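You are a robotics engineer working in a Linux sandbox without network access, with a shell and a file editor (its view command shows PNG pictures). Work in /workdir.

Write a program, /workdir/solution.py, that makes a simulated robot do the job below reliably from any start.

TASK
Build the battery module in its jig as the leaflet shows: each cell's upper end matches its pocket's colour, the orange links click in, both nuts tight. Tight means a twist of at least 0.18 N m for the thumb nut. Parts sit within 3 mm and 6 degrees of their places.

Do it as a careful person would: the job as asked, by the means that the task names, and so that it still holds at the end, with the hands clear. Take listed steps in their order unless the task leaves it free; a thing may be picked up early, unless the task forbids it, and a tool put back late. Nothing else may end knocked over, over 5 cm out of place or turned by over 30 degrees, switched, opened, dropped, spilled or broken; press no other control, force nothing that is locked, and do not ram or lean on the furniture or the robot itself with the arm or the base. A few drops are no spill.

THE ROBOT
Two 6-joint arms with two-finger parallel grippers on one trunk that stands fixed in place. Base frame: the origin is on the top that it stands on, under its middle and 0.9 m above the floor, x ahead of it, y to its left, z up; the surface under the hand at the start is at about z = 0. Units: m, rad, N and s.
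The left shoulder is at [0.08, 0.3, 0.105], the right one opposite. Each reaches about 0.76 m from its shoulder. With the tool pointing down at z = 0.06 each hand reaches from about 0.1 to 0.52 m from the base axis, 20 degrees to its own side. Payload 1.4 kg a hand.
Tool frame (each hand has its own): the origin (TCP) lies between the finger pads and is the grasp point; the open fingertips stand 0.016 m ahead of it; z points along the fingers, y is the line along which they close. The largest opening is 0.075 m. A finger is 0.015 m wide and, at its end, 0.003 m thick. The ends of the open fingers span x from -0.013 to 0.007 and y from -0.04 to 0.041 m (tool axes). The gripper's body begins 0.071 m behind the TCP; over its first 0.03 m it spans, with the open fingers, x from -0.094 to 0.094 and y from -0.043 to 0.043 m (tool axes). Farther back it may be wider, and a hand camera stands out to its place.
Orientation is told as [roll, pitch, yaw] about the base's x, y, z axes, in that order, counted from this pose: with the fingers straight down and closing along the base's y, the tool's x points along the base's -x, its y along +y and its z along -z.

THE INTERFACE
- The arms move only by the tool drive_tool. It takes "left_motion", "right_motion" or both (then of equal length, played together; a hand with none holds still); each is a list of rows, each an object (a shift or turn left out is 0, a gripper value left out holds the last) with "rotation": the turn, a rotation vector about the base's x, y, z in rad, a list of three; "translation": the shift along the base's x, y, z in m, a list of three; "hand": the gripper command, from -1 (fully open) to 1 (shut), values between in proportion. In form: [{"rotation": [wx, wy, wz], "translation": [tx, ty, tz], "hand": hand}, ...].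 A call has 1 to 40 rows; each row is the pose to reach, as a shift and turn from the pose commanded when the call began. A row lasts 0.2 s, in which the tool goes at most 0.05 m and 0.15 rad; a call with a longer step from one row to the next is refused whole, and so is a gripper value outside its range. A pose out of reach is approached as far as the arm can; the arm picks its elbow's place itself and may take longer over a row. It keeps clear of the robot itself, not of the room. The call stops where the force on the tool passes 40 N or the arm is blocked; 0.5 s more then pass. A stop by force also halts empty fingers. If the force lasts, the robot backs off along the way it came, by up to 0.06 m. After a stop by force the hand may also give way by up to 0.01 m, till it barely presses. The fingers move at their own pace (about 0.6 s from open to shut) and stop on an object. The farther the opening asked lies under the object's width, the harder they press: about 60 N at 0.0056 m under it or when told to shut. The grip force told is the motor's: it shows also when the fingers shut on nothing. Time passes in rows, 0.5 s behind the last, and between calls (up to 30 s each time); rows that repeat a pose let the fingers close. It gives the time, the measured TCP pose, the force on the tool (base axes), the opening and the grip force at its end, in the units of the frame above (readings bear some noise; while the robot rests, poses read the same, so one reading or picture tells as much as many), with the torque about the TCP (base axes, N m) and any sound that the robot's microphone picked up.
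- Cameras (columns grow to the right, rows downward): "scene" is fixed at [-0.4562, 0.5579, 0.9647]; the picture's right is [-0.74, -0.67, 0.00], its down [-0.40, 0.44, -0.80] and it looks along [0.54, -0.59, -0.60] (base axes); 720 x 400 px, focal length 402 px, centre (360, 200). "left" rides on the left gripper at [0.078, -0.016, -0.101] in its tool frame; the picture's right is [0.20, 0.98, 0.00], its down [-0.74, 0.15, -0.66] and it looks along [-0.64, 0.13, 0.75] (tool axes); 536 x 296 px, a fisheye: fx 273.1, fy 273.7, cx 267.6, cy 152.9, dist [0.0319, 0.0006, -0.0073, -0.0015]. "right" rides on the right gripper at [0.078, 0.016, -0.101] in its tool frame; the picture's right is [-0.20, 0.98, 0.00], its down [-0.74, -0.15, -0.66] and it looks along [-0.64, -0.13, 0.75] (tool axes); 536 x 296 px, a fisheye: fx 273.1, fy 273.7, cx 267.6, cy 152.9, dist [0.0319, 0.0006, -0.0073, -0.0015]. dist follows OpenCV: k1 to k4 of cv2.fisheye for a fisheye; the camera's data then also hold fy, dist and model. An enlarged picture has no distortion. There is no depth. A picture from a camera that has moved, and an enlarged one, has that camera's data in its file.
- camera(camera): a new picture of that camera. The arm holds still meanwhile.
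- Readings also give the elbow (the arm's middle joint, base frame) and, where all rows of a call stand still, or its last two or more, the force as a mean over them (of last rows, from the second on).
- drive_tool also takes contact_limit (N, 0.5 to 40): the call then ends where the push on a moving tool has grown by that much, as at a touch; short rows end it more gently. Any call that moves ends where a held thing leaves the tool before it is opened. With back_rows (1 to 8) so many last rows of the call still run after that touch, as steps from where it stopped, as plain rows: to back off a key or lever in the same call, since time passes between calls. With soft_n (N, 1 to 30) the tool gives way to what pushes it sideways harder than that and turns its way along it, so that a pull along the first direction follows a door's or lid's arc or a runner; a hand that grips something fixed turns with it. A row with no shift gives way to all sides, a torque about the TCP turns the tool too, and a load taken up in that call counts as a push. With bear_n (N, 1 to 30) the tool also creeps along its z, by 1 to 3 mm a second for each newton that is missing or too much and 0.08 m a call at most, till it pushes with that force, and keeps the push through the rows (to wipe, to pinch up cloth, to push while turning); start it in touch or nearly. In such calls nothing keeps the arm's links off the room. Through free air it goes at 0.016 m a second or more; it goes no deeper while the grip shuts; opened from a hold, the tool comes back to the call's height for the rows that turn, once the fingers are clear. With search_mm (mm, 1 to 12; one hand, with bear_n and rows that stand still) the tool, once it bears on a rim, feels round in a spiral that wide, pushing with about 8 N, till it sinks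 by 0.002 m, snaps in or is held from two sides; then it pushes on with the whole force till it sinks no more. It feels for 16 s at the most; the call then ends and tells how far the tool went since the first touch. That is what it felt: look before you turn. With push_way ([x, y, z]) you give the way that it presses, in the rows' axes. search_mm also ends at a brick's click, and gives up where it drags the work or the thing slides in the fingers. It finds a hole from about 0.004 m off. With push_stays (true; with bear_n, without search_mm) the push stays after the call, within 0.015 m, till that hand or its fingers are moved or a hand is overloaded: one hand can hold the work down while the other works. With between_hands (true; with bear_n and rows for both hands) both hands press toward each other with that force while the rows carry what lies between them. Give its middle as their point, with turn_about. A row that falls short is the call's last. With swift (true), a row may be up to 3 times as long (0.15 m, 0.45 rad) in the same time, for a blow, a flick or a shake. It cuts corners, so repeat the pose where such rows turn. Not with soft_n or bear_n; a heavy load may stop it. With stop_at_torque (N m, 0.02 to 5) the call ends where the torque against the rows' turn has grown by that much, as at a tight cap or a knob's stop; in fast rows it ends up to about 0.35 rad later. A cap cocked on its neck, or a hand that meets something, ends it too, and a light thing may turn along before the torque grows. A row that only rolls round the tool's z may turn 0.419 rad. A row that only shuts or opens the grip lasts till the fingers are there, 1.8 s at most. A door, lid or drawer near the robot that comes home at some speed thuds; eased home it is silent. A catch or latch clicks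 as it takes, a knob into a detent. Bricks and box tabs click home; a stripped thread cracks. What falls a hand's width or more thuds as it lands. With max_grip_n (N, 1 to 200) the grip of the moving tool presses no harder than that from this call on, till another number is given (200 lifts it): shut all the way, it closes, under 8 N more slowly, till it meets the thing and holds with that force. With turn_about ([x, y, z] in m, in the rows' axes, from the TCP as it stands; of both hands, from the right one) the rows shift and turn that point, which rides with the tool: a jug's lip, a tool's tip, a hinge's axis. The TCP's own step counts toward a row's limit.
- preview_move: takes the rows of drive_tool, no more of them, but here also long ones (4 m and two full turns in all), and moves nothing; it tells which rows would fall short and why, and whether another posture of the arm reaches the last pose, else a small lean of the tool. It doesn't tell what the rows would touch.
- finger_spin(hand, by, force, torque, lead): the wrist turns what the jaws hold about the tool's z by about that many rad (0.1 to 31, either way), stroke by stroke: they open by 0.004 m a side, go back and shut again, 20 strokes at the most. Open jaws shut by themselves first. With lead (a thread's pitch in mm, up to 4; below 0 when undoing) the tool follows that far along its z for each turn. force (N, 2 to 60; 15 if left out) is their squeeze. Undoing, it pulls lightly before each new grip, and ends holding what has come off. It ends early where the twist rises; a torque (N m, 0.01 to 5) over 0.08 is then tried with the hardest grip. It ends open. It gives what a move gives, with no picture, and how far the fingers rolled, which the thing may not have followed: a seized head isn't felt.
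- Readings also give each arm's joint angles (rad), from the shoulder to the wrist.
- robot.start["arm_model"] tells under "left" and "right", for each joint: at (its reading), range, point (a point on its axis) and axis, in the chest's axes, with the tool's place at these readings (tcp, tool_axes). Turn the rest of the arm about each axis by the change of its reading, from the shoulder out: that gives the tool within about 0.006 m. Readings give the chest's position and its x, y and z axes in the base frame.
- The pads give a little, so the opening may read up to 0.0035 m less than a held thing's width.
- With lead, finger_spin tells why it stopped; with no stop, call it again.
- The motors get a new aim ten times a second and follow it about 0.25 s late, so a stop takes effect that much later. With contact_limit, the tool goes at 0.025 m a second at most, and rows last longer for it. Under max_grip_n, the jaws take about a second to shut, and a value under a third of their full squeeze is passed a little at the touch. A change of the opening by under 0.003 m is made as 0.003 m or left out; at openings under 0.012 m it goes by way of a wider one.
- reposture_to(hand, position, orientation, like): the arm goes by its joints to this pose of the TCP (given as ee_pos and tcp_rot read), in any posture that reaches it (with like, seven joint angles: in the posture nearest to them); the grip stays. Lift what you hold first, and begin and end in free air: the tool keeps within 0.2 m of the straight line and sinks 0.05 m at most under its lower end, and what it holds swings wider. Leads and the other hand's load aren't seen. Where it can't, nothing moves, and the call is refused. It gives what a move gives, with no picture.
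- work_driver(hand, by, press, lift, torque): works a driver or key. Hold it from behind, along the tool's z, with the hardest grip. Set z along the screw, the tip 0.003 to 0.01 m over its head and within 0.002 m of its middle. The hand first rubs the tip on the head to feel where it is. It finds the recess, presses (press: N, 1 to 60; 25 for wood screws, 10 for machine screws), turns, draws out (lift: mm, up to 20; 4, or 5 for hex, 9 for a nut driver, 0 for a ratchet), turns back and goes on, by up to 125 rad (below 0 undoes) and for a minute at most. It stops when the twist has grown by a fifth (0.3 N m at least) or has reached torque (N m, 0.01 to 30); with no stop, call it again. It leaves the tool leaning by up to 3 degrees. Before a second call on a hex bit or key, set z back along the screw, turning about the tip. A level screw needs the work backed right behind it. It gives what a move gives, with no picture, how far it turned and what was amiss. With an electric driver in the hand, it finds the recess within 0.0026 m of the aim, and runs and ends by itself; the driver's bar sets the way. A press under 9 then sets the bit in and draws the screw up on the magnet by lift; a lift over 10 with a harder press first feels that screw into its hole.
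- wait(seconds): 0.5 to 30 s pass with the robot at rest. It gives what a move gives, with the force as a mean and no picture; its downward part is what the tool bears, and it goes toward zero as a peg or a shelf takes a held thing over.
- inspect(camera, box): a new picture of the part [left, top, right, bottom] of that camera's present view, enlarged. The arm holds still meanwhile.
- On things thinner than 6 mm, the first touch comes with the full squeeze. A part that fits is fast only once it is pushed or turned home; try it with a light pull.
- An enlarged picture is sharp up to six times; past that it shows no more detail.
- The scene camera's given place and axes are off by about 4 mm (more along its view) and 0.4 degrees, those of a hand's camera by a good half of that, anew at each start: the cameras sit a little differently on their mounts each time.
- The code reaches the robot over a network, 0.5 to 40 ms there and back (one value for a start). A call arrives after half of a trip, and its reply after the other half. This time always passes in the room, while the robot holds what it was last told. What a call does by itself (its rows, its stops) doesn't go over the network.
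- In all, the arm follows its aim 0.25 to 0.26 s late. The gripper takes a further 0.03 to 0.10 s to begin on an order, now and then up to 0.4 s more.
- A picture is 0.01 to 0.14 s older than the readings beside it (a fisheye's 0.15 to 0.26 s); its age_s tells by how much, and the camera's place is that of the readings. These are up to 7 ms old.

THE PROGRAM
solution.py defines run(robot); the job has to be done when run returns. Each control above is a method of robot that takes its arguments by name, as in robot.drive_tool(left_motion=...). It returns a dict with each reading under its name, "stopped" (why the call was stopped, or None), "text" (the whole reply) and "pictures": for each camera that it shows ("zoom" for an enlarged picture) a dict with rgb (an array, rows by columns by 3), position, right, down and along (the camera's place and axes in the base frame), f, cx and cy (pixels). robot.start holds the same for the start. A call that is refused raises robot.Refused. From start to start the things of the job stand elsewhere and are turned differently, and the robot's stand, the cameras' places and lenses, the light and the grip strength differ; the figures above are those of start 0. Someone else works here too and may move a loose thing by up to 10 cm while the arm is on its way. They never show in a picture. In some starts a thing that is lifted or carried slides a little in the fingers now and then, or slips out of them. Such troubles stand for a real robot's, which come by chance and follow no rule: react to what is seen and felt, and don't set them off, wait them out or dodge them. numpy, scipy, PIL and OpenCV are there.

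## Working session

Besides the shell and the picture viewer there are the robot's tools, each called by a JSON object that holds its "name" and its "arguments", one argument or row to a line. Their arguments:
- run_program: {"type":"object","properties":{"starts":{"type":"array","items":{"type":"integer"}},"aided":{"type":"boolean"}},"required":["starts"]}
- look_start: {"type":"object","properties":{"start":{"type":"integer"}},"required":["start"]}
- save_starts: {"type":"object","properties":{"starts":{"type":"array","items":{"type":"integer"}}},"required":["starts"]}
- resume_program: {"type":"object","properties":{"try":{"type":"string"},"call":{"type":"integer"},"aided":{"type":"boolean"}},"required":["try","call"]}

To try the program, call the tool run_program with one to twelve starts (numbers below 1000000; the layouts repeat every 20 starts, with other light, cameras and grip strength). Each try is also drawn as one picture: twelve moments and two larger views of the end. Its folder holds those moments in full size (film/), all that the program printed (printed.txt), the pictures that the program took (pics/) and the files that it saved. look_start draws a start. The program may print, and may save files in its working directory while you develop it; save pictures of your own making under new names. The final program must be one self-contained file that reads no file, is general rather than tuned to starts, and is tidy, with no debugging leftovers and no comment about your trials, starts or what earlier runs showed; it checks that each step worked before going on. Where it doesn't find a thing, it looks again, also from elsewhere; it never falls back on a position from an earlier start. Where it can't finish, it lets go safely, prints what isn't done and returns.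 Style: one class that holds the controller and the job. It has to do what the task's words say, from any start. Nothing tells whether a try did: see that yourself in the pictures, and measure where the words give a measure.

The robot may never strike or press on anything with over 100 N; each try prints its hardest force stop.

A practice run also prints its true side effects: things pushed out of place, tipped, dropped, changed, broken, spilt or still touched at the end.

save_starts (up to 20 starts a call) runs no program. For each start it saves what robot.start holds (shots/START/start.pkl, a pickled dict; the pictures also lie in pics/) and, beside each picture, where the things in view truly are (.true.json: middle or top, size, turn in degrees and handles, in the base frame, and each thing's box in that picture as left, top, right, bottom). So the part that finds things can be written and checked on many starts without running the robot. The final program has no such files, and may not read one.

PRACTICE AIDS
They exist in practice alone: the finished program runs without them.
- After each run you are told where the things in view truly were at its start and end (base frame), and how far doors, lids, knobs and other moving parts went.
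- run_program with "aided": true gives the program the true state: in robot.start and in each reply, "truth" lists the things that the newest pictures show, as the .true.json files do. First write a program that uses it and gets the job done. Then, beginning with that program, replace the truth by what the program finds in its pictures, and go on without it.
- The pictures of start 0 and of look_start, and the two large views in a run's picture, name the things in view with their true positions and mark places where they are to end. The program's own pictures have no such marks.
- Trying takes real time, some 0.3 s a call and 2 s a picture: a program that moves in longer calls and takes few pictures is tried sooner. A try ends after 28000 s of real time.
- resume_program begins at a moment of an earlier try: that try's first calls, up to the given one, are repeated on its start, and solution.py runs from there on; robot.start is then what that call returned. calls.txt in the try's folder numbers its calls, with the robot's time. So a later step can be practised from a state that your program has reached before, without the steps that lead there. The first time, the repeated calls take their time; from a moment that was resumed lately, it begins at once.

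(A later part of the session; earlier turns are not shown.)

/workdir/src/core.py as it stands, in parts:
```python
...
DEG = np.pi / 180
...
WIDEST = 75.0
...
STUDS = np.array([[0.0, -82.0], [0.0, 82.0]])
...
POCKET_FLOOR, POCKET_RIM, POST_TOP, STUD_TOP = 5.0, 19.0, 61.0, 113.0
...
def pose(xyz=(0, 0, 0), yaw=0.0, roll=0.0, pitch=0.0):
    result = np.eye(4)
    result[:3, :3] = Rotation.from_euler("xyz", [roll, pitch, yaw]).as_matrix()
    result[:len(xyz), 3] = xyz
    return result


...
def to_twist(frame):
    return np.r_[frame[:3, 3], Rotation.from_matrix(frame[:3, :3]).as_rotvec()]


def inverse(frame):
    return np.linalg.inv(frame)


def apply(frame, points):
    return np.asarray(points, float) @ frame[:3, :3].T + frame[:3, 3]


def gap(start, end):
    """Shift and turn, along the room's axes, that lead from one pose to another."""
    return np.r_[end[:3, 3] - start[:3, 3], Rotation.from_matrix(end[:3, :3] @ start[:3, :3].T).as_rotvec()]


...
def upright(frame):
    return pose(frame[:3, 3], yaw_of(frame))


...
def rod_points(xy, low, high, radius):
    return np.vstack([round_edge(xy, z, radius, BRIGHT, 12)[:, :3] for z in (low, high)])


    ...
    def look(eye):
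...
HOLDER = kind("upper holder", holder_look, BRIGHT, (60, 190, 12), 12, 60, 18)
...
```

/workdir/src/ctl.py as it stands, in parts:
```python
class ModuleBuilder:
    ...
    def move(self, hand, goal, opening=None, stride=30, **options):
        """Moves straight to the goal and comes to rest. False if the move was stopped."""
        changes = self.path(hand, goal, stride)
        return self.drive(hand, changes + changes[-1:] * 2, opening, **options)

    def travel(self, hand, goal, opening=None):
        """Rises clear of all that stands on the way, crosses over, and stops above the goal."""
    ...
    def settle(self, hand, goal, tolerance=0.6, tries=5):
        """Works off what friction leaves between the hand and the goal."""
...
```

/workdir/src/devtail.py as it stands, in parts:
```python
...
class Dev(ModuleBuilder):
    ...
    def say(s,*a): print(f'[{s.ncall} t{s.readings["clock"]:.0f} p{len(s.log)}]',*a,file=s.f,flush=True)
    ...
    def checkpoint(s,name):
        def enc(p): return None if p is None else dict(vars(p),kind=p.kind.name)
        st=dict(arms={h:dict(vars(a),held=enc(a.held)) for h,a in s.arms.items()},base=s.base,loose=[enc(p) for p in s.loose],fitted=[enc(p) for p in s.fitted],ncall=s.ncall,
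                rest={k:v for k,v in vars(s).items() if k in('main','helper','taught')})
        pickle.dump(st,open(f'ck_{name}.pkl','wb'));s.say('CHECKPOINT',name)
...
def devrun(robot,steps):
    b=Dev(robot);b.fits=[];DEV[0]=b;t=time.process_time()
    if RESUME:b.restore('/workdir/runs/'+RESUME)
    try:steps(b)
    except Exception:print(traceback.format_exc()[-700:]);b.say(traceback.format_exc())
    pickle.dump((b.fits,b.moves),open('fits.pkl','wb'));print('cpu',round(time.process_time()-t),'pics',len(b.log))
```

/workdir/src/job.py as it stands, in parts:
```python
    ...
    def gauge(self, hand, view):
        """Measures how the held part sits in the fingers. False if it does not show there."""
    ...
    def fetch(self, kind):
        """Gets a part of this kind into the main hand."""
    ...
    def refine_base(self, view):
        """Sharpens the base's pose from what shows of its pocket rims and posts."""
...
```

```bash
cd /workdir; cat src/job.py; cat src/devtail.py; cat src/x2.py; cat src/mk.sh; cat dev/off.py; cat dev/show.py
```

```text
    # ---- Finding things ----

    def viewpoint(self, hand, xy, yaw, ahead, height=TRAVEL):
        """The pose from which the camera has this place so far ahead of it."""
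        camera = self.arms[hand].mount[:2, 3]
        return pose([*xy, height], yaw) @ pose(-camera - [ahead, 0])

    def inward_yaw(self, hand):
        """The yaw at which a hand's camera looks toward the other hand's side."""
        return -self.arms[hand].side * np.pi / 2

    def park(self, hand):
        self.travel(hand, pose([250, self.arms[hand].side * 300, TRAVEL], self.inward_yaw(hand) / 2))

    def prepare(self):
        """Calibrates the cameras, finds the module base, and calibrates both arms on it."""
        for hand in HANDS:
            self.move(hand, at_height(self.hand_pose(hand), TRAVEL), WIDEST)
            for x in (250, 200, 300):
                self.move(hand, pose([x, self.arms[hand].side * 300, TRAVEL]))
                if self.calibrate_mount(hand, self.look(hand)):
                    break
            else:
                raise RuntimeError(f"the {hand} camera does not show its fingers")
        for hand, place in ((hand, [x, self.arms[hand].side * y, TRAVEL])
                            for x in (260, 320, 200) for hand in HANDS for y in (200, 120, 40, 280, 360)):
            self.move(hand, pose(place))
            self.base = find_base(self.look(hand))
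            if self.base is not None:
                break
            if abs(place[1]) == 360:
                self.park(hand)
        else:
            raise RuntimeError("the module base was not found")
        self.main, self.helper = HANDS if self.base[1, 3] > 0 else HANDS[::-1]
        self.sight_base(self.main, [(0, 70), (0.45, 110), (-0.45, 60), (-1, 60), (-1.2, 150), (-0.7, 170)])
        self.sight_base(self.helper, [(-1, 220), (-1.2, 215), (-0.85, 200), (-1.1, 190), (-0.75, 225)])

    def sight_base(self, hand, stands):
        """Calibrates an arm from several stands, each a yaw in quarter turns and a distance."""
        for quarters, ahead in stands:
            self.move(hand, self.viewpoint(hand, self.base[:2, 3], -quarters * self.inward_yaw(hand), ahead))
            view = self.look(hand, apply(self.base, np.vstack([rod_points(xy, 15, POST_TOP, 35) for xy in STUDS])))
            base = find_base(view, self.base)
            if base is not None:
                self.calibrate_arm(hand, view, base)
        self.park(hand)
        if len(self.arms[hand].sightings) < 2:
            raise RuntimeError(f"the {hand} camera does not see the module base well enough")

    def on_module(self, placed):
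        x, y, _ = apply(inverse(self.base), placed[:3, 3])
        return abs(x) < 42 and abs(y) < 108

    def notice(self, view, kinds):
        """Enters the loose parts of these kinds that a picture shows, and gives them."""
        seen = []
        for kind in kinds:
            for placed in find_parts(view, kind):
                if not self.on_module(placed) and distance(placed, view.camera) < 220:
                    known = [part for part in self.loose if part.kind is kind and distance(part.pose, placed) < 14]
                    part = known[0] if known else SimpleNamespace(kind=kind)
                    part.pose = placed
                    self.loose += [] if known else [part]
                    seen.append(part)
        return seen

    def lying(self, kind):
        return [part for part in self.loose if part.kind is kind]

    def missing(self):
        return [kind for kind, count in KIT
                if len(self.lying(kind)) + sum(part.kind is kind for part in self.fitted) < count]

    def survey(self, enough):
        """Looks over the bench, stand by stand, until enough is found."""
        for stands in ([(270, 330, 0), (360, 330, 1), (340, 130, 1)], [(260, 40, 0), (280, 200, 0), (330, 260, 0.5)],
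                       [(210, 150, 0), (210, 380, 0), (300, 440, 0.5), (370, 230, 1), (340, 40, 0.7), (280, 250, 1)]):
            for hand in (self.main, self.helper):
                if enough() or self.arms[hand].held:
                    continue
                for x, y, quarters in stands:
                    self.travel(hand, pose([x, self.arms[hand].side * y, TRAVEL], quarters * self.inward_yaw(hand)), WIDEST)
                    self.notice(self.look(hand), [kind for kind, _ in KIT])
                    if enough():
                        break
                self.park(hand)
        return enough()

    # ---- Planning ----

    def obstacles(self, skip=None):
        """Points on the upper edges of all that is known to stand on the bench."""
        points = [rim_of(part.kind, part.pose) for part in self.loose + self.fitted if part is not skip]
        module = [oblong_edge(40, 106, POCKET_RIM, RED)[:, :3]]
        module += [round_edge(xy, z, radius, RED)[:, :3] for xy in STUDS for z, radius in ((POST_TOP, 9), (STUD_TOP, 3))]
        return np.vstack(points + [apply(self.base, np.vstack(module))])

    def clearance(self, frame, span, opening, skip=None):
        """The least gap between the things around and a hand that comes down open and shuts on a span."""
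        x, y, z = apply(inverse(frame), self.obstacles(skip)).T
        front, outer = (np.interp(z, FINGER[:, 0], FINGER[:, column]) for column in (1, 3))
        body = z > 64
        off_x = np.maximum(np.where(body, -94, FINGER_BACK) - x, x - np.where(body, 94, front))
        off_y = np.maximum(np.where(body, -1, span / 2) - np.abs(y), np.abs(y) - np.where(body, 43, opening / 2 + outer))
        return np.max([off_x, off_y, -FINGER_TIP - z], axis=0).min()

    def plan_grip(self, hand, kind, placed, opening, skip=None):
        """The hand's pose for holding a part that stands here, clear of its neighbours, or None."""
        options = []
        for turn in np.arange(24) * 15 * DEG if kind.round else (-np.pi / 2, np.pi / 2):
            frame = upright(placed @ pose([0, 0, kind.grip], turn))
            room = self.clearance(frame, kind.span, opening, skip)
            options.append((min(room, 5) - abs(yaw_of(frame) - self.inward_yaw(hand)), frame))
        for _, frame in sorted(options, key=lambda option: -option[0]):
            if self.reaches(hand, frame) and self.reaches(hand, raised(frame, 30), 3 * DEG):
                return frame
        return None

    def overhead(self, hand, frame):
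        """The highest pose above this one, up to the travel height, in which the hand hardly leans."""
        for height in np.arange(TRAVEL, frame[2, 3] + 45, -12):
            if self.reaches(hand, at_height(frame, height), 4 * DEG):
                return at_height(frame, height)
        return raised(frame, 45)

    # ---- Taking and holding ----

    def track(self, hand, part):
        """Looks whether a loose part is still about where it was, and sharpens its pose."""
        found = fit(self.look(hand), part.kind.look, part.pose, LYING)
        if found.share > 0.5:
            part.pose = found.pose
        return found.share > 0.5

    def take(self, hand, part):
        """Takes a loose part. False if it is no longer there or did not come along."""
        kind, opening = part.kind, min(WIDEST, part.kind.span + 14)
        frame = self.plan_grip(hand, kind, part.pose, opening, part)
        self.travel(hand, self.overhead(hand, frame), WIDEST)
        self.move(hand, self.overhead(hand, frame))
        seen = self.notice(self.look(hand), [kind for kind, _ in KIT])
        if not any(other is part for other in seen) and not self.track(hand, part):
            return self.forget(part)
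        relative = inverse(upright(part.pose)) @ self.plan_grip(hand, kind, part.pose, opening, part)
        for height in (kind.size[2] - kind.grip + FINGER_TIP + 8, 0):
            self.move(hand, raised(upright(part.pose) @ relative, height), opening, 15)
            self.settle(hand, raised(upright(part.pose) @ relative, height), 1.2, 2)
            if not self.track(hand, part):
                self.move(hand, self.overhead(hand, frame))
                return self.forget(part)
        self.settle(hand, upright(part.pose) @ relative, 0.8, 3)
        self.grip(hand, 0, max_grip_n=GRIP_FORCE)
        frame = self.hand_pose(hand)
        if abs(self.width(hand) - kind.span) > 5:
            self.grip(hand, opening)
            self.move(hand, self.overhead(hand, frame))
            return False
        self.forget(part)
        relative = inverse(frame) @ part.pose
        relative[1, 3] = 0
        if kind.round:
            relative = relative @ pose(yaw=-yaw_of(relative))
        self.arms[hand].held = SimpleNamespace(kind=kind, relative=relative)
        self.move(hand, raised(upright(frame), 30), stride=10)
        return self.holding(hand)

    def forget(self, part):
        self.loose = [other for other in self.loose if other is not part]
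        return False

    def holding(self, hand):
        """Whether the part is still between the fingers."""
        arm = self.arms[hand]
        if arm.held and self.width(hand) < arm.held.kind.span - 6:
            arm.held = None
        return arm.held is not None

    def gauge(self, hand, view):
        """Measures how the held part sits in the fingers. False if it does not show there."""
        held = self.arms[hand].held
        freedom = (4, 4, 4, 5 * DEG, 5 * DEG, 0.01 if held.kind.round else 3 * DEG)
        for guesses in ([np.eye(4)], [pose([0, 0, z], pitch=pitch * DEG) for z in (0, -6, -12) for pitch in (-14, -7, 0, 7, 14)]):
            best = max((fit(view, held.kind.held_look, view.hand @ guess @ held.relative, freedom) for guess in guesses),
                       key=lambda found: found.count)
            if best.share > 0.7:
                break
        if best.share > 0.5:
            held.relative = inverse(view.hand) @ best.pose
        return best.share > 0.5

    def release(self, hand, rise=30):
        """Lets go of the held part and lifts the fingers off it."""
        arm = self.arms[hand]
        self.grip(hand, arm.held.kind.span + 7)
        arm.held = None
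        self.move(hand, raised(self.hand_pose(hand), rise), stride=10)

    def fetch(self, kind):
        """Gets a part of this kind into the main hand."""
        for _ in range(8):
            if not self.lying(kind) and not self.survey(lambda: self.lying(kind)):
                break
            part = min(self.lying(kind), key=lambda part: distance(part.pose, self.base))
            if self.take(self.main, part):
                return
        raise RuntimeError(f"no {kind.name} could be taken")

    # ---- The cells ----

    def refine_base(self, view):
        """Sharpens the base's pose from what shows of its pocket rims and posts."""
        bodies = [apply(self.base, rod_points(xy, POST_TOP, STUD_TOP, 3)) for xy in STUDS]
        bodies += [apply(part.pose, rod_points([0, 0], POCKET_RIM - POCKET_FLOOR, CELL, 9)) for part in self.fitted]
        held = self.arms[self.main].held
        bodies += [rim_of(held.kind, view.hand @ held.relative)] if held else []
        found = fit(without(view, *bodies), base_look, self.base, (3, 3, 1.5, 0.3 * DEG, 0.3 * DEG, 1 * DEG), (8, 5, 3, 2))
        if found.count > 30 and found.share > 0.5:
            self.base = found.pose

    def insert_cell(self, index):
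        """Puts the held cell into a pocket. False if it was lost on the way."""
        hand = self.main
        held = self.arms[hand].held
        seat = pose([*POCKETS[index], POCKET_FLOOR])
        yaw = yaw_of(self.plan_grip(hand, held.kind, self.base @ seat, held.kind.span + 7))

        def goal(height):
            return raised(pose((self.base @ seat)[:3, 3], yaw), height) @ inverse(held.relative)

        self.travel(hand, goal(CELL + 12))
        for height in (CELL + 12, 22, 19, 19, 19, 19):
            if not self.holding(hand):
                return False
            self.move(hand, goal(height), stride=15)
            self.settle(hand, goal(height), 0.8, 3)
            view = self.look(hand)
            if not self.gauge(hand, view):
                raise RuntimeError("the held cell does not show in the picture")
            self.refine_base(view)
            if height < CELL and distance(view.hand @ held.relative, self.base @ seat) < 1.2:
                self.move(hand, goal(-1.5), stride=5)
                if self.holding(hand) and (self.hand_pose(hand) @ held.relative - self.base @ seat)[2, 3] < 4:
                    self.release(hand)
                    self.fitted.append(SimpleNamespace(kind=held.kind, pose=self.base @ seat))
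                    return True
        raise RuntimeError("a cell does not go into its pocket")

    def fit_cells(self):
        for index in (0, 2, 4, 6, 8, 1, 3, 5, 7, 9):
            while True:
                self.fetch((RED_CELL, BLUE_CELL)[index % 2])
                if self.insert_cell(index):
                    break


import pickle, time, traceback, os
np.set_printoptions(precision=2, suppress=True, linewidth=170)
class Dev(ModuleBuilder):
    def __init__(s, robot):
        s.log=[]; s.moves=[]; s.tag=''; s.f=open('dev.txt','w'); s.ncall=0
        class Wrap:
            start=robot.start; Refused=robot.Refused
            def __getattr__(w,name):
                fn=getattr(robot,name)
                def call(**k):
                    r=fn(**k); s.ncall+=1
                    if r.get('truth') is not None and name=='inspect': s.truth=r['truth']
                    return r
                return call
        s.truth=None
        super().__init__(Wrap())
    def say(s,*a): print(f'[{s.ncall} t{s.readings["clock"]:.0f} p{len(s.log)}]',*a,file=s.f,flush=True)
    def new_view(s,hand,picture):
        v=super().new_view(hand,picture)
        n=len(s.log); s.log.append(n); os.makedirs('v',exist_ok=True)
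        pickle.dump(dict(h=hand,jpg=cv2.imencode('.png',picture['rgb'])[1],focal=v.focal,centre=v.centre,camera=v.camera,hand=v.hand,hidden=np.packbits(v.hidden),tag=s.tag,truth=s.truth,base=s.base,call=s.ncall,
            read={k:x for k,x in s.readings.items() if k not in('pictures','arm_model','truth')}),open(f'v/{n}.pkl','wb'))
        return v
    def drive(s,hand,changes,opening=None,**o):
        ok=super().drive(hand,changes,opening,**o); r=s.readings
        s.moves.append((hand,s.tag,s.arms[hand].aim.copy(),s.read_pose(hand),s.read_joints(hand),r[hand+'_wrist_force'],r['stopped'],o))
        T=s.hand_pose(hand); e=gap(s.read_pose(hand),s.arms[hand].aim)
        extra=[l for l in r['text'].split('\n') if any(w in l for w in('reach','sound','click','thud','crack','short','left the','lid ','ank'))]
        s.say('   ',hand[0],len(changes),T[:3,3].round(1),(Rotation.from_matrix(T[:3,:3]).as_euler('xyz')/DEG).round(1),'slack',e[:3].round(1),(e[3:]/DEG).round(1),'F',r[hand+'_wrist_force'],'w',round(s.width(hand),1),r[hand+'_grasp_force'],o or '',r['stopped'] or '',extra or '')
        return ok
    def checkpoint(s,name):
        def enc(p): return None if p is None else dict(vars(p),kind=p.kind.name)
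        st=dict(arms={h:dict(vars(a),held=enc(a.held)) for h,a in s.arms.items()},base=s.base,loose=[enc(p) for p in s.loose],fitted=[enc(p) for p in s.fitted],ncall=s.ncall,
                rest={k:v for k,v in vars(s).items() if k in('main','helper','taught')})
        pickle.dump(st,open(f'ck_{name}.pkl','wb'));s.say('CHECKPOINT',name)
    def restore(s,path):
        st=pickle.load(open(path,'rb'));K={k.name:k for k,_ in KIT}
        def dec(p): return None if p is None else SimpleNamespace(**dict(p,kind=K[p['kind']]))
        s.arms={h:SimpleNamespace(**dict(a,held=dec(a['held']))) for h,a in st['arms'].items()};s.base=st['base'];s.loose=[dec(p) for p in st['loose']];s.fitted=[dec(p) for p in st['fitted']];s.ncall=st['ncall'];vars(s).update(st['rest'])
    def new_arm(s,hand):
        return None if RESUME else super().new_arm(hand)
    def calibrate_arm(s,h,v,T):
        super().calibrate_arm(h,v,T);a=s.arms[h];r=s.last_misses[:-12].reshape(-1,6)*[1,1,.7,.25,.25,.6]
        s.say('cal',h,a.offsets/DEG,a.shift,s.base[:2,3],'rms',np.sqrt((r**2).mean(0)))
    def notice(s,v,kinds):
        seen=super().notice(v,kinds);s.say('noticed',' '.join(f'{p.kind.name.split()[0][:3]}({p.pose[0,3]:.0f},{p.pose[1,3]:.0f},{p.pose[2,3]-MAT:.0f})' for p in seen));return seen
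def _wrap(name):
    def w(s,*a,**k):
        old=s.tag;s.tag=name;s.say('>>',name,*[getattr(getattr(x,'kind',x),'name',x) for x in a if not callable(x) and not isinstance(x,np.ndarray)])
        r=getattr(ModuleBuilder,name)(s,*a,**k);s.say('<<',name,r if isinstance(r,(bool,np.bool_)) else '');s.tag=old;return r
    setattr(Dev,name,w)
for _n in 'prepare survey take insert_cell relay thread_plate insert_link start_nut tighten_nut set_down press_link'.split():
    if hasattr(ModuleBuilder,_n):_wrap(_n)
_fit=fit;DEV=[None]
def fit(view,look,guess,freedom,*a):
    r=_fit(view,look,guess,freedom,*a);import sys
    who=sys._getframe(1).f_code.co_name
    if who=='<genexpr>':who=sys._getframe(2).f_code.co_name
    if DEV[0] and who not in('find_parts','calibrate_mount'):
        d=gap(guess,r.pose);DEV[0].say('  fit',who,r.count,round(r.share,2),'d',d[:3].round(1),(d[3:]/DEG).round(1));DEV[0].fits.append((len(DEV[0].log)-1,who,apply(r.pose,look(apply(inverse(r.pose),view.camera[:3,3]))[:,:3]).astype(np.float32)))
    return r
RESUME=None
def devrun(robot,steps):
    b=Dev(robot);b.fits=[];DEV[0]=b;t=time.process_time()
    if RESUME:b.restore('/workdir/runs/'+RESUME)
    try:steps(b)
    except Exception:print(traceback.format_exc()[-700:]);b.say(traceback.format_exc())
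    pickle.dump((b.fits,b.moves),open('fits.pkl','wb'));print('cpu',round(time.process_time()-t),'pics',len(b.log))
def run(robot):
    def steps(b):
        b.prepare();b.survey(lambda:not b.missing());print('missing',[k.name for k in b.missing()],len(b.loose));b.checkpoint('survey')
        b.fit_cells();b.checkpoint('cells')
    devrun(robot,steps)
#!/bin/bash
cd /workdir/src; cat core.py ctl.py "$@" > ../solution.py; python3 -m py_compile ../solution.py
import pickle,sys,time
exec(open('/workdir/src/core.py').read());exec(open('/workdir/src/ctl.py').read())
np.set_printoptions(precision=2,suppress=True,linewidth=170)
def load(s,run='005'):
    L,st=pickle.load(open(f'/workdir/runs/{run}_start{s}/log.pkl','rb'))
    S=pickle.load(open(f'/workdir/shots/{s}/start.pkl','rb'))
    return ModuleBuilder(SimpleNamespace(start=S)),L
def vw(b,l): b.readings=l['read'];return b.new_view(l['h'],l['pic'])
def draw(view,items=(),sc=1.,mask=False,gam=1):
    im=(255*(np.clip(view.rgb[...,::-1],0,255)/255)**gam).astype(np.uint8)
    if mask:im[view.hidden>0]=im[view.hidden>0]//2+np.uint8([60,0,60])
    im=cv2.resize(im,None,fx=sc,fy=sc,interpolation=cv2.INTER_CUBIC if sc>1 else cv2.INTER_AREA)
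    for look,T in items:
        P=look(apply(inverse(T),view.camera[:3,3]))[:,:3] if callable(look) else look
        for u in project(view,apply(T,P)):
            if np.abs(u).max()<3000: cv2.circle(im,tuple(np.round(((u+.5)*sc-.5)*16).astype(int)),12,(0,255,0),-1,cv2.LINE_AA,4)
    return im
def grid(ims,cols,out='/tmp/m.png'):
    ims=list(ims)+[np.zeros_like(ims[0])]*(-len(ims)%cols);cv2.imwrite(out,np.vstack([np.hstack(ims[i:i+cols]) for i in range(0,len(ims),cols)]))
def V(run,n):
    import glob
    d=pickle.load(open(glob.glob(f'/workdir/runs/{run}*')[0]+f'/v/{n}.pkl','rb'));raw=cv2.imdecode(d['jpg'],1)
    v=SimpleNamespace(**d);v.raw=raw;v.rgb=cv2.GaussianBlur(raw.astype(np.float32),(0,0),.7);v.inward=inverse(v.camera);v.hidden=np.unpackbits(d['hidden'])[:raw.shape[0]*raw.shape[1]].reshape(raw.shape[:2]);return v
def show(run,ns,cols,sc=.7,gam=1,out='/tmp/m.png'):
    ims=[]
    for n in ns:
        v=V(run,n);v.rgb=v.raw;im=draw(v,sc=sc,gam=gam);cv2.putText(im,f'{n} {v.tag}',(3,14),0,.45,(0,255,255),1);ims.append(im)
    grid(ims,cols,out)
def bundle(views,model,par,T0,free,sig=(.5,.5,.4,.1*DEG,.1*DEG,.2*DEG),Ws=(12,8,5,3,2,2),thr=None):
    par=dict(par);n=len(free);x=np.r_[[par[k] for k in free],np.zeros(3+6*len(views))]
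    def un(x):
        g=SimpleNamespace(**dict(par,**dict(zip(free,x))));T=T0@pose(x[n:n+2],x[n+2])
        return g,[T@from_twist(x[n+3+6*j:][:6]) for j in range(len(views))]
    for W in Ws:
        g,Ts=un(x);ms=[]
        for v,T in zip(views,Ts):
            eye=apply(inverse(T),v.camera[:3,3]);E=model(g,eye);k=in_sight(v,project(v,apply(T,E[:,:3])));P,q,nn,ok=match_edges(v,E,T,W);ms.append((eye,np.where(k)[0][ok],q[ok],nn[ok]))
        def f(x):
            g,Ts=un(x);r=np.concatenate([((project(v,apply(T,model(g,eye)[i,:3]))-q)*nn).sum(1) for v,T,(eye,i,q,nn) in zip(views,Ts,ms)]);c=W/6
            return np.r_[np.sign(r)*c*np.sqrt(np.log1p((r/c)**2)),(x[n+3:].reshape(-1,6)/sig).ravel()*.5,(x[:n]-[par[k] for k in free])*.02]
        r=least_squares(f,x,x_scale=np.r_[np.ones(n),1,1,.02,np.tile(sig,len(views))],max_nfev=8);x=r.x
    g,Ts=un(x);print({k:round(float(v),2) for k,v in zip(free,x)},'pos',(T0@pose(x[n:n+2]))[:2,3],'med',np.median(np.abs(r.fun)).round(2))
    return g,Ts
def rect(v,T,hx,hy,z,ppm=4):
    x,y=np.meshgrid(np.arange(hx,-hx,-1/ppm),np.arange(hy,-hy,-1/ppm),indexing='ij');uv=project(v,apply(T,np.stack([x,y,0*x+z],-1))).astype(np.float32)
    return cv2.remap(v.raw[...,::-1].copy(),uv[...,0],uv[...,1],cv2.INTER_CUBIC)
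import os; os.system('rm -f /tmp/m.png')
exec(open('/workdir/dev/off.py').read())
a=sys.argv;ns=[n for x in a[4:] for n in(range(int(x.split('-')[0]),int(x.split('-')[-1])+1))]
show(a[1],ns,int(a[2]),float(a[3]))
```

```bash
cd /workdir/runs/008_start2; ls; grep -n CHECKPOINT dev.txt; grep -n "cal \|noticed" dev.txt | cut -c1-220 | head -24; echo; awk '/>> take/{n++} n==10' dev.txt | cut -c1-230
```

```text
calls.txt
ck_cells.pkl
ck_survey.pkl
dev.txt
film
film.png
fits.pkl
pics
printed.txt
solution.py
v
60:[46 t64 p20] CHECKPOINT survey
540:[313 t394 p72] CHECKPOINT cells
10:[10 t10 p4] cal left [0.   0.31 0.28 3.02 0.95 0.07] [ 0.   -0.   -1.26] [241.51 127.69] rms [0.01 0.01 0.01 0.03 0.02 0.  ]
13:[12 t12 p5] cal left [0.   0.07 0.32 3.4  0.84 2.86] [ 0.   -0.   -2.57] [240.63 125.66] rms [0.55 0.54 0.22 0.13 0.05 0.02]
16:[14 t16 p6] cal left [0.   0.1  0.31 3.45 0.87 2.79] [ 0.   -0.   -2.51] [240.47 125.97] rms [0.48 0.48 0.16 0.14 0.08 0.03]
19:[16 t19 p7] cal left [0.   0.11 0.3  3.54 0.88 2.7 ] [ 0.   -0.   -2.62] [240.01 126.27] rms [0.44 0.45 0.16 0.16 0.12 0.05]
22:[18 t20 p8] cal left [-0.    0.08  0.28  3.6   0.96  2.41] [ 0.   -0.   -2.83] [240.45 127.02] rms [0.7  0.54 0.18 0.19 0.14 0.05]
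25:[20 t23 p9] cal left [-0.    0.1   0.25  3.6   0.95  1.92] [ 0.    0.   -2.83] [240.67 127.35] rms [0.72 0.79 0.17 0.17 0.13 0.11]
29:[23 t29 p10] cal right [ 0.45  0.1   0.11  1.18  1.99 -1.08] [-10.01   2.84  -0.82] [240.67 127.35] rms [0.04 0.01 0.01 0.02 0.03 0.03]
32:[25 t31 p11] cal right [ 0.82  0.03  0.07  1.36  2.04 -0.75] [-8.48  2.54 -1.43] [240.67 127.35] rms [0.84 0.12 0.09 0.04 0.01 0.14]
35:[27 t33 p12] cal right [ 0.9  -0.08  0.07  1.52  2.14 -0.63] [-7.59  2.98 -2.18] [240.67 127.35] rms [0.94 0.46 0.35 0.12 0.1  0.15]
38:[29 t35 p13] cal right [ 1.2  -0.02  0.02  1.55  2.16 -0.36] [-6.18  1.95 -2.1 ] [240.67 127.35] rms [0.99 0.34 0.33 0.11 0.09 0.16]
41:[31 t37 p14] cal right [ 1.32 -0.08 -0.04  1.65  2.18 -0.22] [-5.26  1.86 -2.71] [240.67 127.35] rms [0.96 0.3  0.3  0.1  0.09 0.16]
46:[34 t43 p15] noticed red(268,260,-1) red(268,404,-1) red(268,368,-0) red(312,332,-0) red(312,296,-0) blu(312,368,-1) blu(268,296,-0) blu(268,332,-1) blu(312,260,-0)
48:[36 t47 p16] noticed red(313,331,-1) red(269,367,-1) red(269,260,-0) red(313,295,-0) red(269,403,-1) blu(313,403,-0) blu(313,260,-0) blu(269,331,-0) blu(269,296,-0) blu(313,367,-0) pro(371,332,0)
50:[38 t50 p17] noticed upp(341,127,-0)
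53:[41 t55 p18] noticed lin(274,-209,-0) lin(273,-284,1) lin(273,-247,0) lin(274,-171,-0) lid(370,-215,-3) thu(212,-185,-0)
55:[43 t58 p19] noticed red(240,-232,0) lin(274,-285,0) lin(273,-247,-0) lid(370,-214,-3)
57:[45 t61 p20] noticed lin(272,-170,2) lin(272,-132,1) lin(272,-208,2) thu(209,-184,-0) thu(210,-136,-0)
64:[49 t68 p21] noticed red(314,330,0) red(313,294,0) red(269,258,-0) blu(269,330,-0) blu(313,258,-0) blu(269,294,-0) upp(341,128,-1)
113:[77 t103 p26] noticed red(313,332,0) red(268,368,-0) red(313,296,-0) blu(312,368,0) blu(269,296,-0) blu(313,260,-0) blu(269,332,0) pro(370,332,0)
146:[104 t136 p31] noticed red(269,367,-0) red(313,332,-1) red(269,404,0) blu(313,404,1) blu(313,260,-0) blu(269,296,-0) blu(313,368,-0) blu(269,332,-0) pro(371,332,0)
185:[136 t172 p37] noticed red(269,404,-0) red(269,368,-0) blu(312,404,0) blu(269,296,-0) blu(313,261,-0) blu(269,332,-0) blu(313,368,-0) pro(370,333,0)
217:[162 t206 p42] noticed red(268,404,-1) blu(268,333,-0) blu(312,369,-0) blu(268,297,-0) blu(312,405,-0) pro(370,333,0)
278:[187 t237 p47] noticed blu(269,295,0) blu(313,259,-1) blu(269,331,-0) upp(342,129,-1)
310:[213 t271 p52] noticed blu(269,295,-1) blu(269,331,-0) blu(313,368,0) pro(370,332,1)

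[287 t362 p67] >> take left blue cell
[288 t364 p67]     l 5 [256.7 127.3 165.2] [ -0.   -1.1 -89.9] slack [-0.3  0.4  2.7] [ 0.1 -0.  -0. ] F [-0.6, 0.8, -0.3] w 25.1 0.0   
[289 t367 p67]     l 12 [313.  403.8 167.4] [  0.2   0.1 -90. ] slack [-0.7  0.   0.5] [-0.1  0.2 -0.1] F [-1.1, -0.5, -0.7] w 74.6 0.0   
[290 t368 p67]     l 3 [313.  403.9 167.5] [  0.2   0.1 -90. ] slack [-0.7 -0.1  0.4] [-0.1  0.2 -0.1] F [-0.8, -1.0, -0.3] w 74.6 0.0   
[291 t368 p68] noticed blu(313,404,-1) pro(370,333,0)
[292 t370 p68]     l 7 [312.  403.7  99.2] [  0.1  -0.  -92.2] slack [0.5 0.8 0.7] [ 0.   0.1 -0.1] F [-4.1, -2.0, -1.7] w 31.8 0.0   
[293 t370 p69]   fit track 42 0.88 d [-0.5 -0.8 -0.9] [ 0. -0. -0.]
[294 t372 p69]     l 4 [311.3 403.1  73.6] [  0.4   0.1 -92.4] slack [ 0.8  0.6 -2.1] [-0.1  0.4  0. ] F [0.7, -0.7, 0.7] w 31.8 0.1   
[295 t372 p69]     l 2 [311.4 403.1  70.5] [ -0.3   0.  -92.4] slack [ 1.6  1.1 -0.9] [-0.1  0.   0.1] F [-1.4, 0.1, -0.7] w 31.8 0.1   
[296 t373 p69]     l 2 [312.2 403.9  70.7] [ -0.2  -0.3 -92.3] slack [ 1.4  0.7 -0.2] [ 0.2 -0.1  0.1] F [3.6, -0.2, 0.7] w 31.8 0.1   
[297 t373 p70]   fit track 43 0.9 d [ 0.1 -1.3 -1. ] [ 0. -0.  0.]
[298 t374 p70]     l 2 [313.1 403.4  70.1] [  0.1  -0.1 -92.4] slack [ 0.5 -0.3  0.2] [ 0.3 -0.1  0.2] F [1.5, 0.3, 0.8] w 31.8 0.0   
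[299 t375 p70]     l 2 [312.5 402.4  71.1] [  0.2  -0.1 -92.4] slack [ 0.2 -0.4 -0.5] [0.3 0.2 0.2] F [1.8, 0.8, 0.3] w 31.8 0.0   
[300 t377 p70]     l 2 [311.8 402.5  71.1] [  0.1   0.1 -92.1] slack [ 0.9 -0.5 -0.4] [0.2 0.  0. ] F [0.7, 0.6, 0.5] w 17.1 28.7 {'max_grip_n': 30}  
[301 t379 p70]     l 6 [310.6 402.1  98.4] [ -0.3   0.  -92.4] slack [1.1 0.5 2.8] [-0.  -0.3  0.2] F [0.0, 0.5, -1.5] w 17.1 29.0   
[301 t379 p70] << take True
[301 t379 p70] >> insert_cell 9
[302 t380 p70]     l 6 [309.7 401.7 198.4] [  1.9   1.  -92.3] slack [0.9 0.4 3.2] [ 0.1 -0.3 -0.1] F [-0.5, -0.2, -1.6] w 17.1 29.2   
[303 t383 p70]     l 10 [259.3 181.3 201.6] [  3.   -1.5 -89.9] slack [-1.6  2.3 -0.4] [ 0.1  0.4 -0. ] F [-1.3, 0.7, -1.3] w 17.1 29.0   
[304 t385 p70]     l 6 [256.7 183.3 156.6] [ -0.2   0.1 -90.1] slack [ 1.   0.3 -0.9] [ 0.  -0.2  0.2] F [0.1, -0.1, 1.1] w 17.1 28.9   
[305 t386 p70]     l 2 [258.1 183.6 155.1] [  0.1   0.2 -89.6] slack [ 0.5  0.3 -0.4] [-0.1 -0.2 -0.1] F [-0.5, 0.2, -0.2] w 17.1 29.3   
[306 t386 p71]   fit gauge 43 0.62 d [ 0.4 -0.1  0.1] [ 0.9 -0.2  0. ]
[306 t386 p71]   fit gauge 18 0.29 d [-1.   0.2 -0.2] [ 0.9  1.1 -0.3]
[306 t386 p71]   fit gauge 47 0.68 d [ 0.3  7.  -0.9] [ 7.8 -0.1  0. ]
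[306 t386 p71]   fit gauge 43 0.62 d [ 0.4 -0.1  0.1] [ 0.9 -0.2  0. ]
[306 t386 p71]   fit gauge 24 0.35 d [-0.6 -0.   1.5] [0.1 0.5 0.1]
[306 t386 p71]   fit gauge 31 0.46 d [-0.1 -2.6  1.7] [-3.1 -0.1 -0. ]
[306 t386 p71]   fit gauge 18 0.26 d [-0.8 -1.4  1.7] [ 2.1  0.8 -0.2]
[306 t386 p71]   fit gauge 24 0.34 d [ 0.7  4.3 -0.7] [ 4.4 -0.1  0. ]
[306 t386 p71]   fit gauge 26 0.38 d [ 0.7 -2.7  0.9] [-2.7 -0.2 -0. ]
[306 t386 p71]   fit gauge 24 0.35 d [0.3 4.  7.2] [ 4.5 -0.2 -0. ]
[306 t386 p71]   fit gauge 16 0.23 d [ 1.3 -1.1  1.3] [ 2.9 -0.1 -0. ]
[306 t386 p71]   fit gauge 15 0.21 d [ 0.2  6.3 -2.9] [ 4.8 -0.6  0.2]
[306 t386 p71]   fit gauge 18 0.24 d [ 1.2  1.2 -0.8] [-0.6 -1.8  0.2]
[306 t386 p71]   fit gauge 18 0.25 d [-3.7 -2.8  0.7] [-5.1  3.5  0. ]
[306 t386 p71]   fit gauge 12 0.16 d [ 2.3 -0.6 -0.8] [-1.7 -2.5 -0.3]
[306 t386 p71]   fit gauge 12 0.16 d [-2.7  1.5 -0.8] [0.9 1.9 0.5]
[306 t386 p71]   fit refine_base 66 0.79 d [ 0.8  0.5 -0.1] [ 0. -0.  0.]
[307 t388 p71]     l 6 [256.4 185.2 100.8] [ -0.1  -0.5 -89.7] slack [1.9 0.3 0.1] [-0.1 -0.1 -0.1] F [0.5, -0.6, 0.0] w 17.1 29.2   
[308 t388 p71]     l 2 [257.1 185.7 100.5] [ -0.1  -0.5 -89.7] slack [ 3.  -0.   0.5] [-0.3 -0.1 -0.3] F [-0.9, 1.0, -0.6] w 17.1 29.1   
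[309 t389 p71]     l 2 [258.4 186.  100.4] [ -0.1  -0.7 -90.2] slack [ 2.7 -0.7  0.9] [-0.3 -0.1  0.1] F [-1.0, 0.7, -0.8] w 17.1 29.2   
[310 t389 p72]   fit gauge 53 0.77 d [ 0.1 -0.1 -0.3] [ 0.2 -0.1 -0. ]
[310 t389 p72]   fit refine_base 27 0.56 d [-0.8 -0.4 -0.2] [ 0.  -0.  -0.1]
[311 t392 p72]     l 8 [257.7 184.8  79.9] [  0.   -1.  -89.7] slack [ 0.6  0.9 -2.3] [ 0.2  0.2 -0.2] F [-0.5, 0.4, -0.1] w 17.1 29.2   
[312 t393 p72]     l 2 [257.5 185.1  78. ] [ -0.3  -0.8 -89.7] slack [ 0.8  0.6 -0.3] [-0.1 -0.2 -0.1] F [-0.5, 0.8, -1.2] w 25.1 0.0   
[313 t394 p72]     l 6 [256.3 184.9 106.6] [ -0.6  -0.6 -89.7] slack [1.2 0.3 1.5] [-0.2 -0.3  0. ] F [0.3, -0.3, -0.3] w 25.1 0.1   
[313 t394 p72] << insert_cell True
[313 t394 p72] CHECKPOINT cells
```

View /workdir/start0/pics/000_scene.png

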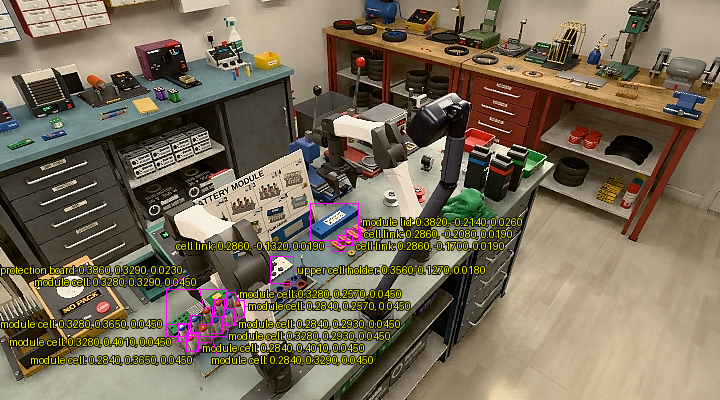

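```bash
cd /workdir; python3 dev/show.py 008_start2 3 0.8 18 66 69 70 71 61
```

```text
(no output)
```

View /tmp/m.png

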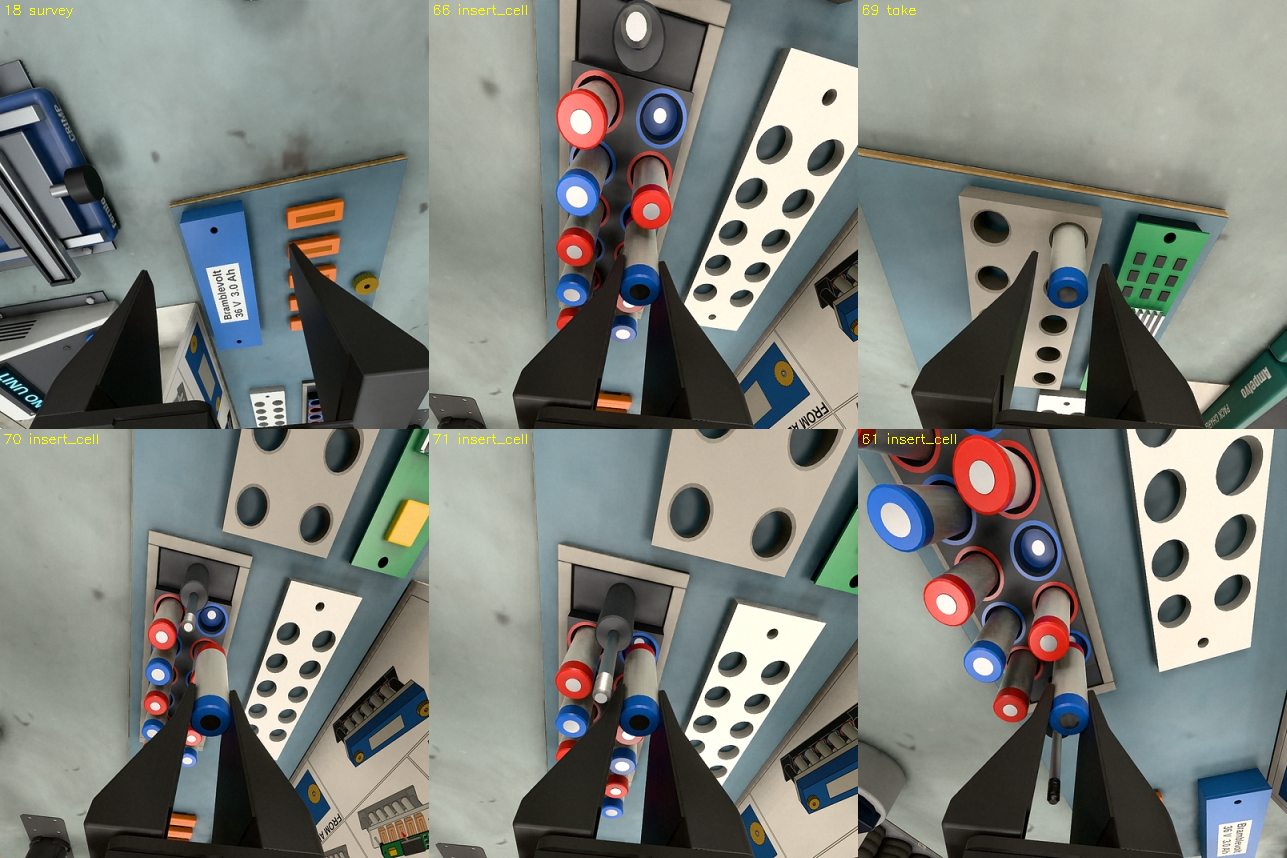

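```bash
cd /workdir/src; cat > x3.py <<'EOF'
RESUME='008_start2/ck_cells.pkl'
def run(robot):
    def steps(b):
        h=b.main
        def tr(tag):
            for t in (b.truth or []):
                if any(w in t['name'] for w in('holder','base')): b.say('TRUTH',tag,t)
        nominal=b.base@pose([0,0,STUD_TOP+4+HOLDER.grip],-np.pi/2)
        b.travel(h,upright(nominal),WIDEST); b.settle(h,upright(nominal))
        v=b.look(h); b.refine_base(v); tr('teach')
        b.fetch(HOLDER); held=b.arms[h].held
        goal=lambda z,x=0:upright(b.base)@pose([x,0,z])@inverse(held.relative)
        b.gauge(h,b.look(h)); b.say('rel',to_twist(held.relative)/[1,1,1,DEG,DEG,DEG])
        b.travel(h,goal(STUD_TOP+10))
        for x in (41,-52,0):
            b.move(h,goal(STUD_TOP+5,x)); b.settle(h,goal(STUD_TOP+5,x)); v=b.look(h); b.gauge(h,v); tr(x)
        b.settle(h,goal(STUD_TOP+3),0.5,8)
        v=b.look(h,apply(b.base,rod_points(STUDS[1],STUD_TOP,STUD_TOP+15,12)))
        v=b.look(h); b.gauge(h,v); tr('final'); b.say('gap',gap(v.hand@held.relative,b.base)/[1,1,1,DEG,DEG,DEG])
        b.checkpoint('above')
        b.move(h,goal(STUD_TOP-6),stride=2); v=b.look(h); b.gauge(h,v); tr('down'); b.say('gap',gap(v.hand@held.relative,b.base)/[1,1,1,DEG,DEG,DEG])
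    devrun(robot,steps)
EOF
./mk.sh job.py devtail.py x3.py
```

```text
(no output)
```

{"name": "resume_program", "arguments": {
  "try": "008_start2",
  "call": 313,
  "aided": true
}}

```text
start 2: the program ran to its end; ended at 446 s after 54 calls; force stops 0; side effects: module holder is still touched; picture: runs/009_start2/film.png
truly, at the start (base frame, m): module cell middle [0.284, 0.401, 0.045], turned -90.0 degrees; module cell middle [0.284, 0.329, 0.045], turned -90.0 degrees; module cell middle [0.284, 0.365, 0.045], turned -90.0 degrees; module cell middle [0.284, 0.293, 0.045], turned -90.0 degrees; module cell middle [0.284, 0.257, 0.045], turned -90.0 degrees; module cell middle [0.328, 0.401, 0.045], turned -90.0 degrees; module cell middle [0.328, 0.329, 0.045], turned -90.0 degrees; module cell middle [0.328, 0.365, 0.045], turned -90.0 degrees; module cell middle [0.328, 0.293, 0.045], turned -90.0 degrees; module cell middle [0.328, 0.257, 0.045], turned -90.0 degrees; upper cell holder middle [0.356, 0.127, 0.018], turned -90.0 degrees; protection board middle [0.386, 0.329, 0.023], turned -90.0 degrees; module lid middle [0.382, -0.214, 0.026], turned -90.0 degrees; cell link middle [0.286, -0.132, 0.019], turned -90.0 degrees; cell link middle [0.286, -0.17, 0.019], turned -90.0 degrees; cell link middle [0.286, -0.208, 0.019], turned -90.0 degrees
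truly, at the end (base frame, m): module cell middle [0.272, 0.155, 0.05], turned -73.0 degrees; module cell middle [0.273, 0.071, 0.05], turned -119.0 degrees; module cell middle [0.272, 0.099, 0.05], turned -46.0 degrees; module cell middle [0.24, 0.155, 0.05], turned -92.0 degrees; module cell middle [0.239, 0.071, 0.05], turned -90.0 degrees; module cell middle [0.272, 0.183, 0.05], turned -88.0 degrees; module cell middle [0.24, 0.183, 0.05], turned -91.0 degrees; module cell middle [0.273, 0.127, 0.05], turned -90.0 degrees; module cell middle [0.24, 0.127, 0.05], turned -87.0 degrees; module cell middle [0.239, 0.098, 0.05], turned 0.0 degrees; upper cell holder middle [0.256, 0.128, 0.124], turned -90.0 degrees; protection board middle [0.386, 0.329, 0.023], turned -90.0 degrees; module lid middle [0.382, -0.214, 0.026], turned -90.0 degrees; cell link middle [0.286, -0.132, 0.019], turned -90.0 degrees; cell link middle [0.286, -0.17, 0.019], turned -90.0 degrees; cell link middle [0.286, -0.208, 0.019], turned -90.0 degrees
cpu 1 pics 11
```

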